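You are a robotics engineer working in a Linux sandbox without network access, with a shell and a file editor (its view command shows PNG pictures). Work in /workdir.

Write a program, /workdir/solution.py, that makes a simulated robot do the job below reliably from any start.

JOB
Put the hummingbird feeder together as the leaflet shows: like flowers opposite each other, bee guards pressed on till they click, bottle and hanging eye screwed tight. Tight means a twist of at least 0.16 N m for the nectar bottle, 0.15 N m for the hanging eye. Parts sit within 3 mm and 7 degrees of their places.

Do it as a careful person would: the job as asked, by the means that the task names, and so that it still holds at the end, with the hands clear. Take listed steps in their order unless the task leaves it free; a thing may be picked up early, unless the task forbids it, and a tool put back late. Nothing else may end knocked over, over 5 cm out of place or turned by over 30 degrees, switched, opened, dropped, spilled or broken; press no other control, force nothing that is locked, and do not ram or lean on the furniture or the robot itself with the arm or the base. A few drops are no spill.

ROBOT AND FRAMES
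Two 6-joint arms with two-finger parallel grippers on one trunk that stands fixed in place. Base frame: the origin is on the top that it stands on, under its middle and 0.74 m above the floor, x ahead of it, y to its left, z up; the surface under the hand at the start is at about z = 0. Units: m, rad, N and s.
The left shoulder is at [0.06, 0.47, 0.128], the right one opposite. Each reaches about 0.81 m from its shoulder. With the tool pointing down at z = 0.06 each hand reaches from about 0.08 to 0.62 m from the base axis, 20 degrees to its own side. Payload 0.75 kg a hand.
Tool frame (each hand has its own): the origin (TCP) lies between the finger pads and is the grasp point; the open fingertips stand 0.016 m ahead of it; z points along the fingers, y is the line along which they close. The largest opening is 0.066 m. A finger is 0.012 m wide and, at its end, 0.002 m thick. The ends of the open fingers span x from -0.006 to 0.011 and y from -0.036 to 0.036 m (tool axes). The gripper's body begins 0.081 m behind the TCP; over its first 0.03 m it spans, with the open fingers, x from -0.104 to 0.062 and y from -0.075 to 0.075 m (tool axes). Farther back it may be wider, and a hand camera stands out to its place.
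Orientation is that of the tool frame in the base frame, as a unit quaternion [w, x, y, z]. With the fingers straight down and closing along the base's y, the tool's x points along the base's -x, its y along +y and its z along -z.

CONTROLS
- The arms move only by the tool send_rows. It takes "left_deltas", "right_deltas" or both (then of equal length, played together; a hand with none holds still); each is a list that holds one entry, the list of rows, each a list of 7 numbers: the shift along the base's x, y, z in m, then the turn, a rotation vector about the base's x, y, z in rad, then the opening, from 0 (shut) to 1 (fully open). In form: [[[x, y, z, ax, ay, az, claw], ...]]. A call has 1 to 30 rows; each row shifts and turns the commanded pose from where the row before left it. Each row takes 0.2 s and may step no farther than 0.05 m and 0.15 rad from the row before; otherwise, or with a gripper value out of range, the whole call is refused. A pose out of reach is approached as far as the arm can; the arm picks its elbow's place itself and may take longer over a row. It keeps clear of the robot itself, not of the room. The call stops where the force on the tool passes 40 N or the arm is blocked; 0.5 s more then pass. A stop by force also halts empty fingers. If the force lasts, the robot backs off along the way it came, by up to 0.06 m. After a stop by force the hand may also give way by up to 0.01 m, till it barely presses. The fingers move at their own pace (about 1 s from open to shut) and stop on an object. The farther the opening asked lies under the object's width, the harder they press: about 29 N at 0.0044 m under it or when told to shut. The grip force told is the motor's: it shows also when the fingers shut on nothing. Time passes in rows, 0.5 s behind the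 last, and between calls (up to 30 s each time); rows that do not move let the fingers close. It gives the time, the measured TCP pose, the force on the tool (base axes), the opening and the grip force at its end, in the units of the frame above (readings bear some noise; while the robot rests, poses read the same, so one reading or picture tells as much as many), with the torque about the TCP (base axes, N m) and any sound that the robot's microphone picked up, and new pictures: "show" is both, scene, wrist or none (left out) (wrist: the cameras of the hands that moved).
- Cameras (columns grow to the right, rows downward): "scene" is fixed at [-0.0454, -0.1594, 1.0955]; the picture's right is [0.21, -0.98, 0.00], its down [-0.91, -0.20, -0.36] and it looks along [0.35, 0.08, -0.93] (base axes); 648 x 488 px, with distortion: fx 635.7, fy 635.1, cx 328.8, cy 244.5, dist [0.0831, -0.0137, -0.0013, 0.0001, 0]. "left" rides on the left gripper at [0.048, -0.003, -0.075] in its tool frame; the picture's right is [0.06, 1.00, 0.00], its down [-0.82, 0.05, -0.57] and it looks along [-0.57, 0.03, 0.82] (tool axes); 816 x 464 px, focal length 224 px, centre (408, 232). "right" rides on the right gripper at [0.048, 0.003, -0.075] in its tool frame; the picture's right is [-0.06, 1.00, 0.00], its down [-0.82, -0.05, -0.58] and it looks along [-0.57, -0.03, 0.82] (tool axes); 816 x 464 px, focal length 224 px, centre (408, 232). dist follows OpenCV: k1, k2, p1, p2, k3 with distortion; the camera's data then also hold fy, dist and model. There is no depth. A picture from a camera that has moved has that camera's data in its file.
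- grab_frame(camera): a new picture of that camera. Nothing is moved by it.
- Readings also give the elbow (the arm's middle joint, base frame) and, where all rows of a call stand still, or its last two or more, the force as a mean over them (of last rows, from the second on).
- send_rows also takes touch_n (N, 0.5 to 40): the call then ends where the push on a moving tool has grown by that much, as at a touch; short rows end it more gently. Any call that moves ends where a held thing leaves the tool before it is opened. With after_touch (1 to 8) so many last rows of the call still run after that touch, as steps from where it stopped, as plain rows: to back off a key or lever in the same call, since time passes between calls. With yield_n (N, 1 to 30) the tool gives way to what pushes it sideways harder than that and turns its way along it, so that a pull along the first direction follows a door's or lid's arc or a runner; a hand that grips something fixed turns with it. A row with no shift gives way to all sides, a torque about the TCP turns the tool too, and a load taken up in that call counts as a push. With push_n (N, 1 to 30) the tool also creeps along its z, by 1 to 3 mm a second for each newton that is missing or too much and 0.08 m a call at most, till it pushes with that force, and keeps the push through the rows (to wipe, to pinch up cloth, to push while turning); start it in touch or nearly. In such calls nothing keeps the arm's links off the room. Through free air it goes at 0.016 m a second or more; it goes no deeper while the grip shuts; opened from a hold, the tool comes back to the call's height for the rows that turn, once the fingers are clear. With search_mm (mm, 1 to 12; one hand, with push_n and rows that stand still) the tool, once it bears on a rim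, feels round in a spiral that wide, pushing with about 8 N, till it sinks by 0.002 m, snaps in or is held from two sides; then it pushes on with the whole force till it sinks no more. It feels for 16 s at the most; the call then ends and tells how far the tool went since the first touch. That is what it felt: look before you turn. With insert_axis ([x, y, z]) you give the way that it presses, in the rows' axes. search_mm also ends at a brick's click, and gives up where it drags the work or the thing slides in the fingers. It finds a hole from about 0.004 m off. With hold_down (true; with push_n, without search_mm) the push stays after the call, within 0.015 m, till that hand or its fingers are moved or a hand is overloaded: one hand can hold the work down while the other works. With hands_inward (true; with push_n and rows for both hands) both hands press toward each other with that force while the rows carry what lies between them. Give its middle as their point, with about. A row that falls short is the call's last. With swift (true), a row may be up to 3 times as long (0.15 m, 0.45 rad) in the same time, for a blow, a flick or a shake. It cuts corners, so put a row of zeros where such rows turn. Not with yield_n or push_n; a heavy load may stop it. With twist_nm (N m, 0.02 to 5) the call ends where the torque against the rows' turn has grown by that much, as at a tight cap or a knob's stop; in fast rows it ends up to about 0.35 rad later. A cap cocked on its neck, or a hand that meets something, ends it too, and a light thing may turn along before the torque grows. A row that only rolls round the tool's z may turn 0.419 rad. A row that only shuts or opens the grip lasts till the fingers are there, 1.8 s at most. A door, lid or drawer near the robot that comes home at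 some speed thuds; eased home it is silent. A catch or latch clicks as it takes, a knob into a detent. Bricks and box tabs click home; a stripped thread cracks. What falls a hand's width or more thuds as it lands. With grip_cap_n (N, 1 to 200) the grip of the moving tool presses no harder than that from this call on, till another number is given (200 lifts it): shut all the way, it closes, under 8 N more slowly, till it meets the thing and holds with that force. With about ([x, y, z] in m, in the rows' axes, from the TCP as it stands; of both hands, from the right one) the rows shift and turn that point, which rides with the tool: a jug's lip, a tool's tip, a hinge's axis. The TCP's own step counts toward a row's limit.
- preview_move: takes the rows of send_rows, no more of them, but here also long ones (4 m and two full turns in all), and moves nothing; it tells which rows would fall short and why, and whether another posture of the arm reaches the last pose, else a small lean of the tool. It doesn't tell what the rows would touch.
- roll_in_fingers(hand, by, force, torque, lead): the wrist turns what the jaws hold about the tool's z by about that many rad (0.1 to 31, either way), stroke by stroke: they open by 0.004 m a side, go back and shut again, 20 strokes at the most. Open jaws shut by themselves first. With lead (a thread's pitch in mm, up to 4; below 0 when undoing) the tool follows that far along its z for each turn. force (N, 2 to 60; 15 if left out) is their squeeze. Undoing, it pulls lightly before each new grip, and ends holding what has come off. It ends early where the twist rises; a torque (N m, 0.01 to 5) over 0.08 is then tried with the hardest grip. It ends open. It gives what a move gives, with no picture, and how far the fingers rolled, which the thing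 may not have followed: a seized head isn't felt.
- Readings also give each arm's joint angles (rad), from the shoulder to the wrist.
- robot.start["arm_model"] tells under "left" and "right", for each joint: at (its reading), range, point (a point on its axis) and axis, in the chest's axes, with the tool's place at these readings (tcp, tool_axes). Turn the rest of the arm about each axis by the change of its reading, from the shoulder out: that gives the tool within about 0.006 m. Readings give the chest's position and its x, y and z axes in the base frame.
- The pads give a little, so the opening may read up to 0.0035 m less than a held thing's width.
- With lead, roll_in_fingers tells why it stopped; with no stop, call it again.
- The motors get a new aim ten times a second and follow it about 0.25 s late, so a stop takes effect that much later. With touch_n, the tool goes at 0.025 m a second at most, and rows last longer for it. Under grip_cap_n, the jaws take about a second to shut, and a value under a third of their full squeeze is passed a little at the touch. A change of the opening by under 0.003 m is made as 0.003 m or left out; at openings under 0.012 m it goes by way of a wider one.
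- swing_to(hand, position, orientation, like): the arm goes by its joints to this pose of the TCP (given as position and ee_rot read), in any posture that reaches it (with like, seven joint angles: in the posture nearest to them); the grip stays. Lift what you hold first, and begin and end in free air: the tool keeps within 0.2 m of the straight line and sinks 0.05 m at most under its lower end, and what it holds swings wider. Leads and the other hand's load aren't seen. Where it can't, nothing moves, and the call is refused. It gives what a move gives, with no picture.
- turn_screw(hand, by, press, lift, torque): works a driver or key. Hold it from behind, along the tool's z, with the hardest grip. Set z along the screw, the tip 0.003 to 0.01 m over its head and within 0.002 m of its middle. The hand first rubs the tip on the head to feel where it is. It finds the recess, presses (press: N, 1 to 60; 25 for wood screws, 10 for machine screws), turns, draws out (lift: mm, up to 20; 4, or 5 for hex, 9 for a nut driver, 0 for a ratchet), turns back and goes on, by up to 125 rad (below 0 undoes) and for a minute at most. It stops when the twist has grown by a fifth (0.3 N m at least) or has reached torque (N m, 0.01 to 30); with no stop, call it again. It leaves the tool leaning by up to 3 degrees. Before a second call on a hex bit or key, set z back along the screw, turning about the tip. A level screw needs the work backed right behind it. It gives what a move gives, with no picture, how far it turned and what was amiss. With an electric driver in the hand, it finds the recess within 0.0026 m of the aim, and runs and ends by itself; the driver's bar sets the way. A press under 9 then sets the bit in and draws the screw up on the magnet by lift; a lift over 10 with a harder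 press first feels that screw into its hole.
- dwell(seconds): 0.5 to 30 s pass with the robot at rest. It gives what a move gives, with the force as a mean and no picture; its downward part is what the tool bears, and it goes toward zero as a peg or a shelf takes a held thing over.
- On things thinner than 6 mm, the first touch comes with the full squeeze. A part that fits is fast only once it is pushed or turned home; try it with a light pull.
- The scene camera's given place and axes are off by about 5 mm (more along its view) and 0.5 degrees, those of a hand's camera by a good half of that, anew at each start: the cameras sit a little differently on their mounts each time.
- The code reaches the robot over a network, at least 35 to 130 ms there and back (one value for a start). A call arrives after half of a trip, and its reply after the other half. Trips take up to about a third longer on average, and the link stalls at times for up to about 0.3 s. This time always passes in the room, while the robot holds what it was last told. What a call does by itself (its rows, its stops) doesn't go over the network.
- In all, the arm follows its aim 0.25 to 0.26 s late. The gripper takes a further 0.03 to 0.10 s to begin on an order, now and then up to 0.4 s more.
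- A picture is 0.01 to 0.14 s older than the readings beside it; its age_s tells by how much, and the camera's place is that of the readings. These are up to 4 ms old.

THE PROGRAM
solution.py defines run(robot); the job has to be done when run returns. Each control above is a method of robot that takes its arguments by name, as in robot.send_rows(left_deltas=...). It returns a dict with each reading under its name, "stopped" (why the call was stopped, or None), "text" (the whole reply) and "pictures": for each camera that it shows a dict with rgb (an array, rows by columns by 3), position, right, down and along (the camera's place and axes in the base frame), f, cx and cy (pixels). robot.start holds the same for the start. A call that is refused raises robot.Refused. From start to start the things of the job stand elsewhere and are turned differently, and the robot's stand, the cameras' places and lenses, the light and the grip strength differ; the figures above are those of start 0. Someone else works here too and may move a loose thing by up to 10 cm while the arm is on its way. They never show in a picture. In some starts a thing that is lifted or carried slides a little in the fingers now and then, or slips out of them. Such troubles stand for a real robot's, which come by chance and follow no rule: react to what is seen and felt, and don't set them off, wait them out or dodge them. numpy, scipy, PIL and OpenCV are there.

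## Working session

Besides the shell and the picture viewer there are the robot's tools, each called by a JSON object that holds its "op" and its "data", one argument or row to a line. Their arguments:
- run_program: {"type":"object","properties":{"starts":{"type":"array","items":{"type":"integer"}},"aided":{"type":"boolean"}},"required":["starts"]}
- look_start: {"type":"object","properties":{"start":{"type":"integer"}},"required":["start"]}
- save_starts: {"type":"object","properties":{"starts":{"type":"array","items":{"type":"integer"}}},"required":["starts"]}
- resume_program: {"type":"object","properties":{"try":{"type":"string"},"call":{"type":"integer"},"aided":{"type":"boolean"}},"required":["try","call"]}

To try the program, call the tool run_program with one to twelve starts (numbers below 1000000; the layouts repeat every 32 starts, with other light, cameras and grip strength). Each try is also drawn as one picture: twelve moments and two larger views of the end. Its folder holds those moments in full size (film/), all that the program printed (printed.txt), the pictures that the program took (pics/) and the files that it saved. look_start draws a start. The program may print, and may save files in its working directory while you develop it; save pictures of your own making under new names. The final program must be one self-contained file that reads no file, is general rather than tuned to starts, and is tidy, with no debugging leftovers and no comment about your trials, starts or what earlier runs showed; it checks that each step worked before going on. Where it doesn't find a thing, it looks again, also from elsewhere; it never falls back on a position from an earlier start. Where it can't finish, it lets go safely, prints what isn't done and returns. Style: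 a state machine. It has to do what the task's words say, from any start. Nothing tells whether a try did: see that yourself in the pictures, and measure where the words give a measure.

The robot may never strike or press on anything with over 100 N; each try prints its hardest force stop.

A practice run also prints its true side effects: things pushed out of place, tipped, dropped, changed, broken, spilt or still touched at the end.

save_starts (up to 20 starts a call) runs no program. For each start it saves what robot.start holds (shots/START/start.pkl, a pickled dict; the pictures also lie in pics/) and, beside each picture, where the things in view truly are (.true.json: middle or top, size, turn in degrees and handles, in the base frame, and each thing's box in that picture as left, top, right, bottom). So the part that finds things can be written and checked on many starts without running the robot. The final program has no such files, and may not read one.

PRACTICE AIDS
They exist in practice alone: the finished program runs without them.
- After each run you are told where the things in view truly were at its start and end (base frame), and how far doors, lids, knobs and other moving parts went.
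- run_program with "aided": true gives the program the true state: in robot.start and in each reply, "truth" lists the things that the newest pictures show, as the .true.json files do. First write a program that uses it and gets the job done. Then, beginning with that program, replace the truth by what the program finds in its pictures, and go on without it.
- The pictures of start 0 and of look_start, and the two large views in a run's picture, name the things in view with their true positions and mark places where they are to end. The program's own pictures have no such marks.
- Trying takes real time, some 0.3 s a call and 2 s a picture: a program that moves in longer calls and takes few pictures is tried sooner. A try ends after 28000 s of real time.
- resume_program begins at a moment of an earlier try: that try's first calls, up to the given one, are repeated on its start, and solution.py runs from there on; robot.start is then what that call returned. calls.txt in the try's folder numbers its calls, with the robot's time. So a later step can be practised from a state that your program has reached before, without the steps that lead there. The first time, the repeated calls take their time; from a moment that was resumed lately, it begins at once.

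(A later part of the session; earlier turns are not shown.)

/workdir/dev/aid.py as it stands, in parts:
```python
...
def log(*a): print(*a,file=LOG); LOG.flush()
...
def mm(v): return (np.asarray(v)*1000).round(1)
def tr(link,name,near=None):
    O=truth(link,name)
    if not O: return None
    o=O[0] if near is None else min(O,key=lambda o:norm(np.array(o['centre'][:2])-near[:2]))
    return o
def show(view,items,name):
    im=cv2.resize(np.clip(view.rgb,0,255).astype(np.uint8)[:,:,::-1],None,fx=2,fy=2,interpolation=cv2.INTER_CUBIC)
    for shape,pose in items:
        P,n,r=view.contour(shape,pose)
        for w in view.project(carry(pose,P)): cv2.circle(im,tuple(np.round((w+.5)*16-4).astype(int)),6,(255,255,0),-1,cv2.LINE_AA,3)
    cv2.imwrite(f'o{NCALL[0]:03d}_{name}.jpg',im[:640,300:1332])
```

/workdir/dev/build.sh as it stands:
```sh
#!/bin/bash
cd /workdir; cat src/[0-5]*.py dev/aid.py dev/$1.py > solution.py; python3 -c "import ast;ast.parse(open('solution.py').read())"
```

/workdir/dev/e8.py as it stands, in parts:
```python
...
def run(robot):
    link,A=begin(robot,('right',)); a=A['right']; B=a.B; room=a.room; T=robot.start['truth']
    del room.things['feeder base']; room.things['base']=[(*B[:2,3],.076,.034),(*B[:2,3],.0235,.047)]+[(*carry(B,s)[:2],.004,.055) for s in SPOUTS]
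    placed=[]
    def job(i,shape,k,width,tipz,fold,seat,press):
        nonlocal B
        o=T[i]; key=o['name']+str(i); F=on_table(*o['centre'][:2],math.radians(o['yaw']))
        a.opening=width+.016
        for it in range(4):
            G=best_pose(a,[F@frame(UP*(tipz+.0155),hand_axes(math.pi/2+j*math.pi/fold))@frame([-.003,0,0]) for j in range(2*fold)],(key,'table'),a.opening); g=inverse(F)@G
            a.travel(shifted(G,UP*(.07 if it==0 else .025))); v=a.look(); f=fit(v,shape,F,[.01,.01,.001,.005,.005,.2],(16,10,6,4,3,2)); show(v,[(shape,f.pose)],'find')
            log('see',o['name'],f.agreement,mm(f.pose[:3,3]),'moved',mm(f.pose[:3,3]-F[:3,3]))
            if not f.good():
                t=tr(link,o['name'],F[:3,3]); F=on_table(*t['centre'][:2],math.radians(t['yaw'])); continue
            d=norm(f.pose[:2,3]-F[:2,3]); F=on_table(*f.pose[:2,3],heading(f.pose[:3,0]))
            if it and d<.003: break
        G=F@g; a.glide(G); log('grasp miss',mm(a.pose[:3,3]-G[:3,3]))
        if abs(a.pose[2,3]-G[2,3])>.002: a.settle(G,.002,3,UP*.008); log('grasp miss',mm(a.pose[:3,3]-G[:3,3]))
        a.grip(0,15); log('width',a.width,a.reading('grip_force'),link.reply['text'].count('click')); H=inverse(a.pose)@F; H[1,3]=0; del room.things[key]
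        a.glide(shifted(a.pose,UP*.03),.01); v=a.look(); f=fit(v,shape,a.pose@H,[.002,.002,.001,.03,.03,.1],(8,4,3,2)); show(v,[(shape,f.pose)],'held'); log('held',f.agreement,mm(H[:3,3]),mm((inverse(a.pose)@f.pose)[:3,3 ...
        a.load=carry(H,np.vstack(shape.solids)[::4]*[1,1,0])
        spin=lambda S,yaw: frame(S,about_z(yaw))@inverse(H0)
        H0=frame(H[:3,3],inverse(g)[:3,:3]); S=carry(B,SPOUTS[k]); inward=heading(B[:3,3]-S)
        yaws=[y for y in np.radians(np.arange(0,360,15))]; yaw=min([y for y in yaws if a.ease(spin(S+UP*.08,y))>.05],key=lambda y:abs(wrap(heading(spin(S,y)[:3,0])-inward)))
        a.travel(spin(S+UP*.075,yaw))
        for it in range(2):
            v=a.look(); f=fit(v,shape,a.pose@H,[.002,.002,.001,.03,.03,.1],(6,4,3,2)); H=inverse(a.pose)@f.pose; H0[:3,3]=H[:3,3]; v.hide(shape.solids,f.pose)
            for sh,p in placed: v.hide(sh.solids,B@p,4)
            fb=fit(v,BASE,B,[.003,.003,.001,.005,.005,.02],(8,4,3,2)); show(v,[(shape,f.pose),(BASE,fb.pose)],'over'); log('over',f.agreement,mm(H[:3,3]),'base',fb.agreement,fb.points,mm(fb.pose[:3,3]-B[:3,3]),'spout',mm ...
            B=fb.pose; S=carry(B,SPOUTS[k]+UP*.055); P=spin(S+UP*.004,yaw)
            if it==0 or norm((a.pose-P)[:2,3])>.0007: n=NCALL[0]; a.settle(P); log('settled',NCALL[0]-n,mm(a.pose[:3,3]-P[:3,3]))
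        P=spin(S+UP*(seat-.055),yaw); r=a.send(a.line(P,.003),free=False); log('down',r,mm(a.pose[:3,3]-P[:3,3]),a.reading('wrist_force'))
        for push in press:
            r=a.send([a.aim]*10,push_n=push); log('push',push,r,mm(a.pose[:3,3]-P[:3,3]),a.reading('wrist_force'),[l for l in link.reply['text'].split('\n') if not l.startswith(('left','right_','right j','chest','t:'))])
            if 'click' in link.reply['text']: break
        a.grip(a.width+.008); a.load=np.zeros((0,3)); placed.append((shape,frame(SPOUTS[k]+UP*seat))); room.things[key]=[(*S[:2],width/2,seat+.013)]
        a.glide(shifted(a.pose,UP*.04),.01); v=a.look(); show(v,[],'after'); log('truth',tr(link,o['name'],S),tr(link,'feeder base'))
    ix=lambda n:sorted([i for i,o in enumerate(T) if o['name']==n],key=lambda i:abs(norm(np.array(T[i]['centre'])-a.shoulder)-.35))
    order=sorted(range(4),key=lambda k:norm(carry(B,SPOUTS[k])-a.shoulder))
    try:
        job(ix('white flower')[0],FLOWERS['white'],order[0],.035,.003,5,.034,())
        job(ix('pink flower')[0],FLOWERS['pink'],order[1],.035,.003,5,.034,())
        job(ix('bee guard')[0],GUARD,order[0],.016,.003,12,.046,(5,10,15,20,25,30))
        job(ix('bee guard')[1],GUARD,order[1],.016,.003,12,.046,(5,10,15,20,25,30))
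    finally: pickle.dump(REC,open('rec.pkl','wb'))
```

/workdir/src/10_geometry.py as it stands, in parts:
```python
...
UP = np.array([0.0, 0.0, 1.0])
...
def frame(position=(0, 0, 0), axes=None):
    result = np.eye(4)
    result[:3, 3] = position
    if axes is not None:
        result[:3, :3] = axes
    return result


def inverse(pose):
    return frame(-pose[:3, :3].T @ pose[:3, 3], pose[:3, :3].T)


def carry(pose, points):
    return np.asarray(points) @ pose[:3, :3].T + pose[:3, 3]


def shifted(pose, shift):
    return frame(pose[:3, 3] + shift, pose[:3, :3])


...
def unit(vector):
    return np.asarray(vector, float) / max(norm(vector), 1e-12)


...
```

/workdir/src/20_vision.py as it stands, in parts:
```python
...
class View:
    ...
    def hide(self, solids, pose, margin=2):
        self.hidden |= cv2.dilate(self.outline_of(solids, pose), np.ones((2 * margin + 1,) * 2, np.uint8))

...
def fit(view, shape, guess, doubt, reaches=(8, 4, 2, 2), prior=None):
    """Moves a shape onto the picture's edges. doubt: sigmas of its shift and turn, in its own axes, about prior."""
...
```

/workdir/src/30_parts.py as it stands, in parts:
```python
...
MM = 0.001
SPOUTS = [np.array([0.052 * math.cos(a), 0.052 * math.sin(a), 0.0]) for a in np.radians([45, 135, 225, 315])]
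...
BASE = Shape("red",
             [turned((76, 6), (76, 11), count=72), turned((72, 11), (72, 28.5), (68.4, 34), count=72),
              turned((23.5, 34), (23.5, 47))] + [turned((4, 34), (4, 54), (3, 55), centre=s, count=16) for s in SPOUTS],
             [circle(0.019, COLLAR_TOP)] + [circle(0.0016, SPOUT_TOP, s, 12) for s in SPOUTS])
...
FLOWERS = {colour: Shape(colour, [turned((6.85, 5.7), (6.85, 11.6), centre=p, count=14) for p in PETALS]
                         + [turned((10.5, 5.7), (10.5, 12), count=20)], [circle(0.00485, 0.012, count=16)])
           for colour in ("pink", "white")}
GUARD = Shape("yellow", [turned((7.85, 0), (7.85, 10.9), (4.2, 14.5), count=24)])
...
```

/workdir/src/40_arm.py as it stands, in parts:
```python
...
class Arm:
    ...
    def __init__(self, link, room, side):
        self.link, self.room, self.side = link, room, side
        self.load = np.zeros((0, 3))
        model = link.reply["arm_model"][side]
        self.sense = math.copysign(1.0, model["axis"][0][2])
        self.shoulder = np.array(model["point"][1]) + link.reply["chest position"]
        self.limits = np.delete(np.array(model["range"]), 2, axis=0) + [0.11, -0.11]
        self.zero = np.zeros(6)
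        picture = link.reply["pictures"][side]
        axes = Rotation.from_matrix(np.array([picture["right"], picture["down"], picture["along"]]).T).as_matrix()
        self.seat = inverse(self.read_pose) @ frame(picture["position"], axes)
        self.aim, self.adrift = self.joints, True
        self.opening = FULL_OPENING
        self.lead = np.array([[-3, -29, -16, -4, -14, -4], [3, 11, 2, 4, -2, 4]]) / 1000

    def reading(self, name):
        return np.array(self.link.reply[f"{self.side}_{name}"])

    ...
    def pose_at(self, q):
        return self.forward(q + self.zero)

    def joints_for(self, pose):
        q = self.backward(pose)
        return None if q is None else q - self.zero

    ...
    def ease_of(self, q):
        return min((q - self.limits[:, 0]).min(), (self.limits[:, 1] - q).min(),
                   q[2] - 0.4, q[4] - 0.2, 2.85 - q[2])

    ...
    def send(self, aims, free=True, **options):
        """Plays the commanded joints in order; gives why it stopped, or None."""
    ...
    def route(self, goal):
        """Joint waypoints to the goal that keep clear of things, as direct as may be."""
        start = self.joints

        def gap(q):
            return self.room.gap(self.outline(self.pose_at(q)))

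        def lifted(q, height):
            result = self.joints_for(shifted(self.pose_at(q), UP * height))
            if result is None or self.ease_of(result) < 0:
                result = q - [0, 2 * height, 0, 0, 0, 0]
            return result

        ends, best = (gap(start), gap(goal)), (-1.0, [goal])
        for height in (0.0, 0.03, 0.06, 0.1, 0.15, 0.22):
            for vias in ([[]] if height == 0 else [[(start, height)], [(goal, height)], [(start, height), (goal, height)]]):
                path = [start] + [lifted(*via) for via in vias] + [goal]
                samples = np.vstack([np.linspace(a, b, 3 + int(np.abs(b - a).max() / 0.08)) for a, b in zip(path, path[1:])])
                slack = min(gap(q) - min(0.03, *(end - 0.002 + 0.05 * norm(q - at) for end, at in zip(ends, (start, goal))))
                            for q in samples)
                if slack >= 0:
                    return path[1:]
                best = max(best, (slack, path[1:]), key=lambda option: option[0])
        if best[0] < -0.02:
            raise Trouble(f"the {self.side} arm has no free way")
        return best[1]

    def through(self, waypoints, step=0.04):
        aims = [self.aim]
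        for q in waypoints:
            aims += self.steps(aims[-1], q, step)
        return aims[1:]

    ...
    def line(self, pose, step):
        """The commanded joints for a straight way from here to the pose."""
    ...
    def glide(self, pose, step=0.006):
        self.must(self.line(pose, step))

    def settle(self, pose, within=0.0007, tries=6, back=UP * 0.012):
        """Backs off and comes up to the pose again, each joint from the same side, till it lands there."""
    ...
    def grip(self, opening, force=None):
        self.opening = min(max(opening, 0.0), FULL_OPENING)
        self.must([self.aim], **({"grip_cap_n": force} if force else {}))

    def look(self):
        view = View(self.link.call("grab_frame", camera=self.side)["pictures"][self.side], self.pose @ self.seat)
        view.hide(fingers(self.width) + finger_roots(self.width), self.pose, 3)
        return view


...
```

```bash
cd /workdir; python3 - <<'EOF'
s=open('src/40_arm.py').read()
i=s.index('        def lifted('); j=s.index('                samples =')
s=s[:i]+'''        def lifted(q, height, homeward):
            pose = self.pose_at(q)
            result = self.joints_for(shifted(pose, UP * height + homeward * unit((self.home - pose[:3, 3]) * [1, 1, 0])))
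            if result is None or self.ease_of(result) < 0:
                result = q - [0, 2 * height, 0, 0, 0, 0]
            return result

        ends, best = (gap(start), gap(goal)), (-1.0, [goal])
        for detour in [None, (0.03, 0), (0.06, 0), (0.1, 0), (0.04, 0.06), (0.15, 0), (0.08, 0.12), (0.22, 0), (0.16, 0.16)]:
            for vias in [[start], [goal], [start, goal]] if detour else [[]]:
                path = [start] + [lifted(via, *detour) for via in vias] + [goal]
'''+s[j:]
s=s.replace("        self.zero = np.zeros(6)\n","        self.home = np.array([0.28, math.copysign(0.38, self.shoulder[1]), 0.25])\n        self.zero = np.zeros(6)\n")
open('src/40_arm.py','w').write(s)
s=open('dev/e8.py').read()
i=s.index("        P=spin(S+UP*(seat-.055),yaw); r="); j=s.index("        a.grip(a.width+.008)")
s=s[:i]+'''        if press:
          for off in [(x,0) for x in (0,1,-1,2,-2)]+[(0,y) for y in (1,-1,2,-2)]+[(0,0)]:
            d=spin(S,yaw)[:3,:3]@[*off,0]*MM; d[2]=0; P=spin(S+d+UP*.003,yaw); a.settle(P,.0005); m0=P[:3,:3].T@(a.pose[:3,3]-spin(S,yaw)[:3,3]); f0=a.reading('wrist_force')
            P=spin(S+d-UP*.005,yaw); r=a.send(a.line(P,.002),free=False); m1=P[:3,:3].T@(a.pose[:3,3]-spin(S,yaw)[:3,3]); f1=a.reading('wrist_force')
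            v=a.look(); fi=fit(v,shape,a.pose@H,[.002,.002,.002,.1,.1,.1],(6,4,3,2)); show(v,[(shape,fi.pose)],'in'); t=tr(link,o['name'],S)
            log(off,'hover',mm(m0),f0,'down',mm(m1),f1,'H',mm((inverse(a.pose)@fi.pose)[:3,3]),t['foot_top_z'],t['tilt'])
            if off==(0,0) and len(done): break
            done.append(1); a.glide(spin(S+UP*.006,yaw))
            v=a.look(); f=fit(v,shape,a.pose@H,[.002,.002,.001,.03,.03,.1],(6,4,3,2)); H=inverse(a.pose)@f.pose; H0[:3,3]=H[:3,3]; v.hide(shape.solids,f.pose)
            for sh,p in placed: v.hide(sh.solids,B@p,4)
            fb=fit(v,BASE,B,[.003,.003,.001,.005,.005,.02],(8,4,3,2)); log('     H',mm(H[:3,3]),'spout',mm(carry(fb.pose,SPOUTS[k]+UP*.055)-S)); B=fb.pose; S=carry(B,SPOUTS[k]+UP*.055)
          P=spin(S-UP*.007,yaw)
        else: P=spin(S+UP*(seat-.055),yaw)
        r=a.send(a.line(P,.003),free=False); log('down',r,mm(a.pose[:3,3]-P[:3,3]),a.reading('wrist_force'))
'''+s[j:]
s=s.replace("a.grip(0,15)","a.grip(0,40 if press else 15)").replace("    placed=[]\n","    placed=[]; done=[]\n")
s=s.replace("tr(link,'feeder base'))\n","""tr(link,'feeder base'))
        if press:
            a.grip(0); P=frame(S+UP*(.0075+.0152+.004),P[:3,:3])@frame([-.0034,0,0]); a.settle(P); q0=a.joints; a0=a.aim.copy(); p0=a.pose[:3,3]
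            for n in range(1,12):
                r=a.send(a.through([a0+np.array([0,.008,.004,0,0,0])*n],.004),free=False); t=tr(link,o['name'],S)
                log('press',n,r,mm(a.pose[:3,3]-p0),'defl',mm(a.aim-a.joints),a.reading('wrist_force'),a.reading('ft_torque'),[l for l in link.reply['text'].split('\\n') if not l.startswith(('left','right_','right j','chest','t:'))],t['foot_top_z'])
                if r or a.reading('wrist_force')[2]>31: break
            a.send(a.through([a0]),free=False); a.opening=.04; a.glide(shifted(a.pose,UP*.03)); v=a.look(); show(v,[],'after'); log('truth',tr(link,o['name'],S),tr(link,'feeder base'))
""")
s=s.replace("        job(ix('pink flower')[0],FLOWERS['pink'],order[1],.035,.003,5,.034,())\n","").replace("        job(ix('bee guard')[1],GUARD,order[1],.016,.003,12,.046,(5,10,15,20,25,30))\n","").replace(".016,.003,12",".016,.0015,12")
open('dev/e9.py','w').write(s)
EOF
dev/build.sh e9
```

```text
(no output)
```

{"op": "run_program", "data": {
  "starts": [27,11],
  "aided": true
}}

```text
start 27: the program ran to its end; ended at 172 s after 125 calls; force stops 0; side effects: none; picture: runs/014_start27/film.png
truly, at the start (base frame, m): feeder base middle [0.208, -0.082, 0.028], turned 160.0 degrees; perch ring middle [0.237, 0.299, 0.006], turned -19.0 degrees; white flower middle [0.119, -0.289, 0.006], turned -14.0 degrees; pink flower middle [0.215, -0.248, 0.006], turned 56.0 degrees; white flower middle [0.243, -0.379, 0.006], turned 35.0 degrees; pink flower middle [0.357, 0.055, 0.006], turned 64.0 degrees; ant moat middle [0.473, -0.277, 0.009], turned 88.0 degrees; bee guard middle [0.357, -0.329, 0.007], turned 25.0 degrees; bee guard middle [0.426, -0.046, 0.007], turned -156.0 degrees;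 bee guard middle [0.301, -0.35, 0.007], turned -127.0 degrees; bee guard middle [0.325, -0.237, 0.007], turned 53.0 degrees; nectar bottle middle [0.464, -0.089, 0.029], turned 64.0 degrees; hanging eye middle [0.439, 0.056, 0.008], turned -71.0 degrees; bottle holder middle [0.435, -0.19, 0.009], turned -90.0 degrees
truly, at the end (base frame, m): feeder base middle [0.209, -0.081, 0.028], turned 160.0 degrees; perch ring middle [0.237, 0.299, 0.006], turned -19.0 degrees; pink flower middle [0.215, -0.248, 0.006], turned 56.0 degrees; white flower middle [0.161, -0.104, 0.04], turned -134.0 degrees; pink flower middle [0.357, 0.055, 0.006], turned 64.0 degrees; ant moat middle [0.473, -0.277, 0.009], turned 88.0 degrees; bee guard middle [0.165, -0.101, 0.057], turned 115.0 degrees; bee guard middle [0.426, -0.046, 0.007], turned -156.0 degrees; bee guard middle [0.301, -0.35, 0.007], turned -127.0 degrees; bee guard middle [0.325, -0.237, 0.007], turned 53.0 degrees; nectar bottle middle [0.464, -0.089, 0.029], turned 64.0 degrees; hanging eye middle [0.439, 0.056, 0.008], turned -71.0 degrees; bottle holder middle [0.435, -0.19, 0.009], turned -90.0 degrees

start 11: the program ran to its end; ended at 174 s after 125 calls; force stops 0; side effects: none; picture: runs/014_start11/film.png
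truly, at the start (base frame, m): feeder base middle [0.196, -0.032, 0.028], turned -87.0 degrees; perch ring middle [0.221, 0.224, 0.006], turned 54.0 degrees; white flower middle [0.371, 0.031, 0.006], turned -47.0 degrees; pink flower middle [0.406, 0.172, 0.006], turned 144.0 degrees; white flower middle [0.256, -0.449, 0.006], turned 151.0 degrees; pink flower middle [0.497, -0.35, 0.006], turned -92.0 degrees; ant moat middle [0.352, -0.334, 0.009], turned 87.0 degrees; bee guard middle [0.344, -0.517, 0.007], turned -166.0 degrees; bee guard middle [0.423, -0.113, 0.007], turned 72.0 degrees; bee guard middle [0.151, -0.277, 0.007], turned -46.0 degrees; bee guard middle [0.188, -0.212, 0.007], turned -172.0 degrees; nectar bottle middle [0.274, -0.283, 0.029], turned -86.0 degrees; hanging eye middle [0.352, -0.095, 0.008], turned -153.0 degrees; bottle holder middle [0.385, -0.24, 0.009], turned -90.0 degrees; leaflet middle [0.569, -0.05, 0.133], turned -90.0 degrees
truly, at the end (base frame, m): feeder base middle [0.196, -0.03, 0.028], turned -88.0 degrees; perch ring middle [0.221, 0.224, 0.006], turned 54.0 degrees; white flower middle [0.371, 0.031, 0.006], turned -47.0 degrees; pink flower middle [0.406, 0.172, 0.006], turned 144.0 degrees; white flower middle [0.162, -0.069, 0.04], turned 28.0 degrees; pink flower middle [0.497, -0.35, 0.006], turned -92.0 degrees; ant moat middle [0.352, -0.334, 0.009], turned 87.0 degrees; bee guard middle [0.423, -0.113, 0.007], turned 72.0 degrees; bee guard middle [0.151, -0.277, 0.007], turned -46.0 degrees; bee guard middle [0.161, -0.069, 0.054], turned -132.0 degrees; nectar bottle middle [0.274, -0.283, 0.029], turned -86.0 degrees; hanging eye middle [0.352, -0.095, 0.008], turned -153.0 degrees; bottle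 holder middle [0.385, -0.24, 0.009], turned -90.0 degrees; leaflet middle [0.569, -0.05, 0.133], turned -90.0 degrees
```

```bash
cd /workdir; for d in $(ls -d runs/* | tail -2); do echo $d; tail -n +18 $d/log.txt | cut -c1-260; done
```

```text
runs/014_start11
over 0.7807017543859649 [ 1.1 -0.9 17.2] base 0.9343434343434344 198 [0.3 0.2 0.3] spout [-0.1  0.3  0.1]
down None [0.2 0.1 0.3] [-0.9  3.2  5.4]
truth {'name': 'white flower', 'centre': [0.162, -0.07, 0.04], 'size': [0.035, 0.036, 0.012], 'yaw': 29.0, 'tilt': 0, 'foot_top_z': [0.034, 0.046]} {'name': 'feeder base', 'centre': [0.196, -0.031, 0.028], 'size': [0.152, 0.152, 0.055], 'yaw': -87.0, 'tilt': 0
see bee guard 1.0 [ 181.9 -216.4   -0.1] moved [-6.1 -4.4 -0.1]
see bee guard 0.0 [ 181.9 -216.4    0. ] moved [0. 0. 0.]
see bee guard 0.9318181818181818 [ 205.1 -260.7   -0.2] moved [-6.9 -5.7 -0.2]
see bee guard 0.9333333333333333 [ 205.  -260.5   -0.4] moved [-0.1  0.2 -0.4]
grasp miss [-0.3  0.7 -0.5]
width 0.0146 33.0 0
held 1.0 [ 3.5  0.  15.1] [ 3.7 -0.  15. ] [-0.0012 -0.0029  1.    ]
over 1.0 [ 3.6  0.  15.4] base 0.9523809523809523 189 [ 0.3  0.9 -0.1] spout [ 0.3  0.7 -0.3]
settled 2 [-0.5  0.1 -0.1]
over 1.0 [ 3.3  0.1 15.7] base 0.9505494505494505 182 [-0.2 -0.1  0.4] spout [-0.3 -0.3  0.2]
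(0, 0) hover [ 0.3 -0.  -2.6] [1.3 2.9 5.7] down [-0.6 -0.2  3.1] [ 1.8  5.3 16.5] H [ 2.7  0.2 16.4] [0.053, 0.068] 0
     H [ 3.1 -0.  16.1] spout [ 0.1 -0.1  0.2]
(1, 0) hover [ 0.8  0.3 -2.4] [1.7 3.5 5.4] down [ 0.2 -0.6  3. ] [ 1.3  3.  12.6] H [ 2.5  0.1 16.7] [0.054, 0.069] 0
     H [ 3.1  0.1 16.2] spout [-0.   0.4 -0.1]
(-1, 0) hover [-0.8 -0.2 -3.5] [0.7 3.  6.3] down [-1.5 -0.9  3.7] [ 2.8  5.8 14.5] H [ 2.7  0.2 16.6] [0.053, 0.068] 0
     H [ 2.9  0.3 16.4] spout [0.2 0.1 0. ]
(2, 0) hover [ 1.6  0.  -2.7] [1.3 3.3 5.6] down [ 2.  -1.1  2.3] [ 1.9  6.  16. ] H [ 2.5 -0.  17. ] [0.055, 0.07] 0
     H [ 2.7  0.2 16.6] spout [-0.1  0.2  0. ]
(-2, 0) hover [-2.3  0.1 -3. ] [0.6 3.7 5.1] down [-1.9 -0.9  3.8] [ 1.2  3.3 11.1] H [ 2.5  0.2 16.9] [0.054, 0.068] 0
     H [ 2.8  0.2 16.7] spout [0.1 0.4 0.1]
(0, 1) hover [-0.   1.2 -3.2] [1.3 2.8 5.4] down [0.1 0.5 3.3] [ 1.8  5.4 12.1] H [ 2.3  0.1 17.1] [0.055, 0.069] 0
     H [ 2.6  0.1 16.8] spout [-0.1 -0.  -0.4]
(0, -1) hover [-0.3 -1.3 -2.6] [2.  3.7 5.5] down [ 0.3 -1.9  2.6] [ 1.1  1.8 15.1] H [ 2.4 -0.  17.2] [0.055, 0.07] 0
     H [ 2.7  0.4 16.9] spout [0.  0.3 0.2]
(0, 2) hover [-0.   2.1 -4.1] [1.7 2.7 5. ] down [-0.4  0.4  4. ] [ 0.9  3.  10.4] H [ 2.3  0.2 17.2] [0.054, 0.068] 0
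     H [ 2.5  0.3 17.1] spout [-0.1  0.1 -0. ]
(0, -2) hover [-0.1 -2.4 -2.1] [0.7 1.9 5.2] down [-0.1 -2.9  2.7] [ 1.4  3.3 11.5] H [ 2.3  0.2 17.3] [0.055, 0.07] 0
     H [ 2.6  0.4 17.1] spout [0.5 0.1 0. ]
(0, 0) hover [ 0.4 -0.  -3.6] [0.5 1.8 6.5] down [0.1 0.1 3.4] [ 0.7  4.6 12.8] H [ 2.2  0.  17.4] [0.054, 0.069] 0
down None [0.  0.1 3.5] [ 0.8  4.1 14.5]
truth {'name': 'bee guard', 'centre': [0.161, -0.068, 0.055], 'size': [0.016, 0.016, 0.014], 'yaw': -132.0, 'tilt': 0, 'foot_top_z': [0.048, 0.062]} {'name': 'feeder base', 'centre': [0.197, -0.03, 0.028], 'size': [0.152, 0.152, 0.055], 'yaw': -88.0, 'tilt': 0
press 1 None [-1.1 -1.3 -3.8] defl [-10.1   4.9  -9.6   5.1   7.6 -14.4] [0.1 3.5 5.6] [-0.35  0.   -0.01] [] [0.048, 0.062]
press 2 None [-1.5 -1.7 -6.3] defl [ -9.6   6.7  -5.5   2.1   6.8 -12.5] [0.3 1.  8.5] [-0.25 -0.09  0.05] [] [0.047, 0.062]
press 3 None [-1.6 -1.7 -6.5] defl [ -9.9  14.5  -1.9   2.1   7.5 -12.7] [ 2.2  6.4 14.3] [-0.32  0.05  0.01] [] [0.047, 0.062]
press 4 None [-1.8 -1.7 -6.7] defl [-10.3  22.4   1.6   2.1   8.1 -13.2] [-0.9  0.  16.3] [ 0.35 -0.2   0.  ] [] [0.047, 0.062]
press 5 None [-1.8 -2.3 -7.8] defl [-10.6  29.5   2.5   3.3  10.4 -13.8] [-0.1  0.2 18.2] [ 0.32 -0.19  0.02] ['heard: snap'] [0.046, 0.061]
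press 6 None [-2.  -2.3 -8. ] defl [-10.2  38.4   4.8   2.   12.9 -12.9] [-0.1 -1.8 23.3] [ 0.35 -0.26 -0.01] [] [0.046, 0.061]
press 7 None [-2.  -2.2 -8.1] defl [-10.3  46.    9.    2.   13.1 -12.9] [ 1.8  8.3 35.3] [-0.37 -0.12  0.04] [] [0.046, 0.061]
truth {'name': 'bee guard', 'centre': [0.161, -0.069, 0.054], 'size': [0.016, 0.016, 0.014], 'yaw': -132.0, 'tilt': 0, 'foot_top_z': [0.046, 0.061]} {'name': 'feeder base', 'centre': [0.196, -0.03, 0.028], 'size': [0.152, 0.152, 0.055], 'yaw': -88.0, 'tilt': 0
runs/014_start27
over 0.8879310344827587 [ 3.  -0.2 16.1] base 0.9611650485436893 206 [0.2 0.2 0.3] spout [ 0.1 -0.1  0.1]
down None [-1.3  0.5 -0.4] [1.4 1.  5.5]
truth {'name': 'white flower', 'centre': [0.159, -0.104, 0.04], 'size': [0.035, 0.036, 0.012], 'yaw': -134.0, 'tilt': 0, 'foot_top_z': [0.034, 0.046]} {'name': 'feeder base', 'centre': [0.207, -0.082, 0.028], 'size': [0.152, 0.152, 0.055], 'yaw': 160.0, 'tilt'
see bee guard 1.0 [ 357.3 -325.9   -0.1] moved [ 0.3  3.1 -0.1]
see bee guard 1.0 [ 357.3 -326.3    0. ] moved [-0.  -0.4  0. ]
grasp miss [-0.4  1.2 -0.2]
width 0.0146 23.3 0
held 1.0 [ 4.1  0.  16.3] [ 4.2  0.2 16.7] [-0.0003 -0.0074  1.    ]
over 0.9615384615384616 [ 4.3  0.1 16.8] base 0.93 200 [-0.5  0.5  0. ] spout [-0.7  0.9 -0.1]
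settled 1 [-0.2 -0.1 -1. ]
over 0.96 [ 4.1  0.4 17.1] base 0.941747572815534 206 [-0.  -0.2  0.1] spout [-0.2 -0.3 -0.1]
(0, 0) hover [ 0.  -0.5 -4.4] [ 1.5 -0.3  4.8] down [ 0.1 -0.6  2.8] [ 0.9  2.4 12.6] H [ 3.6  0.4 17.6] [0.054, 0.068] 0
     H [ 4.1  0.6 17.3] spout [-0.3  0.2 -0.8]
(1, 0) hover [ 1.4 -0.1 -3.4] [1.6 0.5 6.3] down [ 0.7 -0.1  2.2] [ 0.8  0.3 13.5] H [ 3.5  0.4 17.8] [0.054, 0.068] 0
     H [ 4.1  0.4 17.2] spout [0.7 0.7 0.4]
(-1, 0) hover [-1.5  0.1 -2.6] [0.8 1.2 5.3] down [-0.9 -0.5  3.4] [-0.4 -5.8  8.9] H [ 3.6  0.5 17.7] [0.053, 0.068] 0
     H [ 4.1  0.5 17.2] spout [-0.2 -0.   0.1]
(2, 0) hover [ 2.  -0.  -2.9] [1.  0.6 5.8] down [ 1.9 -0.6  2. ] [ 0.7  0.3 14.3] H [ 3.3  0.4 17.7] [0.054, 0.07] 2
     H [ 3.6  0.  17.2] spout [ 0.2  0.8 -0.2]
(-2, 0) hover [-2.1 -0.3 -3.1] [-0.3  0.8  5.2] down [-1.8 -0.5  4.5] [0.3 1.2 6. ] H [ 3.   0.2 17.8] [0.051, 0.068] 6
     H [ 3.6  0.  17.2] spout [-0.3 -0.4  0. ]
(0, 1) hover [ 0.1  0.8 -4.4] [1.  1.1 5.6] down [-0.4 -0.5  4. ] [-1.2  0.4  9.9] H [ 3.   0.1 17.8] [0.052, 0.068] 6
     H [ 3.2 -0.  17.6] spout [ 0.7 -0.1 -0.1]
(0, -1) hover [ 0.4 -1.1 -2.4] [0.9 0.6 5.7] down [-0.7 -0.3  4.2] [ 0.   2.2 11.3] H [ 2.6  0.2 18.2] [0.052, 0.068] 6
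     H [ 3.3  0.1 17.6] spout [ 0.3  0.1 -0. ]
(0, 2) hover [ 0.2  1.9 -3.7] [0.9 0.8 6. ] down [-0.5  0.6  3.2] [-1.   2.5  9.6] H [ 2.7  0.  18.1] [0.053, 0.069] 7
     H [ 3.  -0.  17.8] spout [ 0.4 -0.2  0.3]
(0, -2) hover [-0.  -2.5 -2.7] [1.8 1.  6.1] down [ 0.1 -3.   3.9] [ 1.9  4.2 14.2] H [ 1.   0.2 19. ] [0.053, 0.07] 12
     H [ 2.5 -0.3 18.2] spout [-0.1  0.2 -0.2]
(0, 0) hover [ 0.2 -0.1 -3. ] [1.  0.4 6.2] down [ 0.1 -0.5  5. ] [0.7 1.3 9. ] H [ 0.3  0.3 19.5] [0.052, 0.069] 12
down None [-0.   0.6  1.8] [ 0.6  4.  11.8]
truth {'name': 'bee guard', 'centre': [0.165, -0.101, 0.057], 'size': [0.016, 0.016, 0.014], 'yaw': 115.0, 'tilt': 36, 'foot_top_z': [0.047, 0.068]} {'name': 'feeder base', 'centre': [0.209, -0.08, 0.028], 'size': [0.152, 0.152, 0.055], 'yaw': 160.0, 'tilt': 0
press 1 None [-0.3 -0.2 -1.2] defl [ 1.4  6.5  9.1  6.5 -4.2 -4.8] [-0.2 -4.1  9.9] [ 0.15 -0.02 -0.04] [] [0.047, 0.068]
press 2 None [-0.3 -0.2 -1.3] defl [ 1.4 14.4 13.   6.5 -3.9 -2.9] [ 1.5  2.1 17.5] [-0.28  0.    0.  ] [] [0.047, 0.068]
press 3 None [-0.3 -0.1 -1.3] defl [ 1.3 22.1 17.4  6.5 -4.  -3. ] [ 2.   5.6 24.6] [-0.29 -0.04  0.  ] [] [0.047, 0.067]
press 4 None [-0.3 -0.1 -1.3] defl [ 0.4 30.7 20.5  8.4 -2.8 -4.7] [ 0.6  0.3 25. ] [ 0.11 -0.06  0.  ] [] [0.046, 0.067]
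press 5 None [-0.3 -0.1 -1.4] defl [ 1.  39.6 22.9  7.3 -0.3 -3.8] [ 2.   5.1 33.9] [-0.28 -0.15 -0.03] [] [0.046, 0.067]
truth {'name': 'bee guard', 'centre': [0.165, -0.101, 0.057], 'size': [0.016, 0.016, 0.014], 'yaw': 115.0, 'tilt': 36, 'foot_top_z': [0.047, 0.068]} {'name': 'feeder base', 'centre': [0.209, -0.081, 0.028], 'size': [0.152, 0.152, 0.055], 'yaw': 160.0, 'tilt': 
```

```bash
cd /workdir; ls; ls src dev runs; wc -l src/* dev/*.py
```

```text
dev
pics
runs
shots
solution.py
src
start0
tmp
dev:
aid.py
ba.py
ba2.py
build.sh
e1.py
e2.py
e3.py
e4.py
e5.py
e6.py
e7.py
e8.py
e9.py
g1.py
g2.py
g3.py
g4.py
g5.py
g6.py
lib.py
mont.py
t.py
v1.py
xlib.py

runs:
002_start1
004_start0
005_start0
006_start27
006_start4
006_start7
007_start4
008_start1
008_start15
009_start15
010_start1
010_start15
011_start1
011_start15
012_start15
013_start11
013_start27
014_start11
014_start27

src:
10_geometry.py
20_vision.py
30_parts.py
35_room.py
40_arm.py
50_calibration.py
   89 src/10_geometry.py
  191 src/20_vision.py
   59 src/30_parts.py
   28 src/35_room.py
  253 src/40_arm.py
   62 src/50_calibration.py
   72 dev/aid.py
   28 dev/ba.py
   79 dev/ba2.py
   27 dev/e1.py
   43 dev/e2.py
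   30 dev/e3.py
   19 dev/e4.py
   23 dev/e5.py
    3 dev/e6.py
   14 dev/e7.py
   51 dev/e8.py
   66 dev/e9.py
   22 dev/g1.py
   18 dev/g2.py
   30 dev/g3.py
   39 dev/g4.py
   33 dev/g5.py
   39 dev/g6.py
   46 dev/lib.py
   14 dev/mont.py
   16 dev/t.py
   15 dev/v1.py
   61 dev/xlib.py
 1470 total
```

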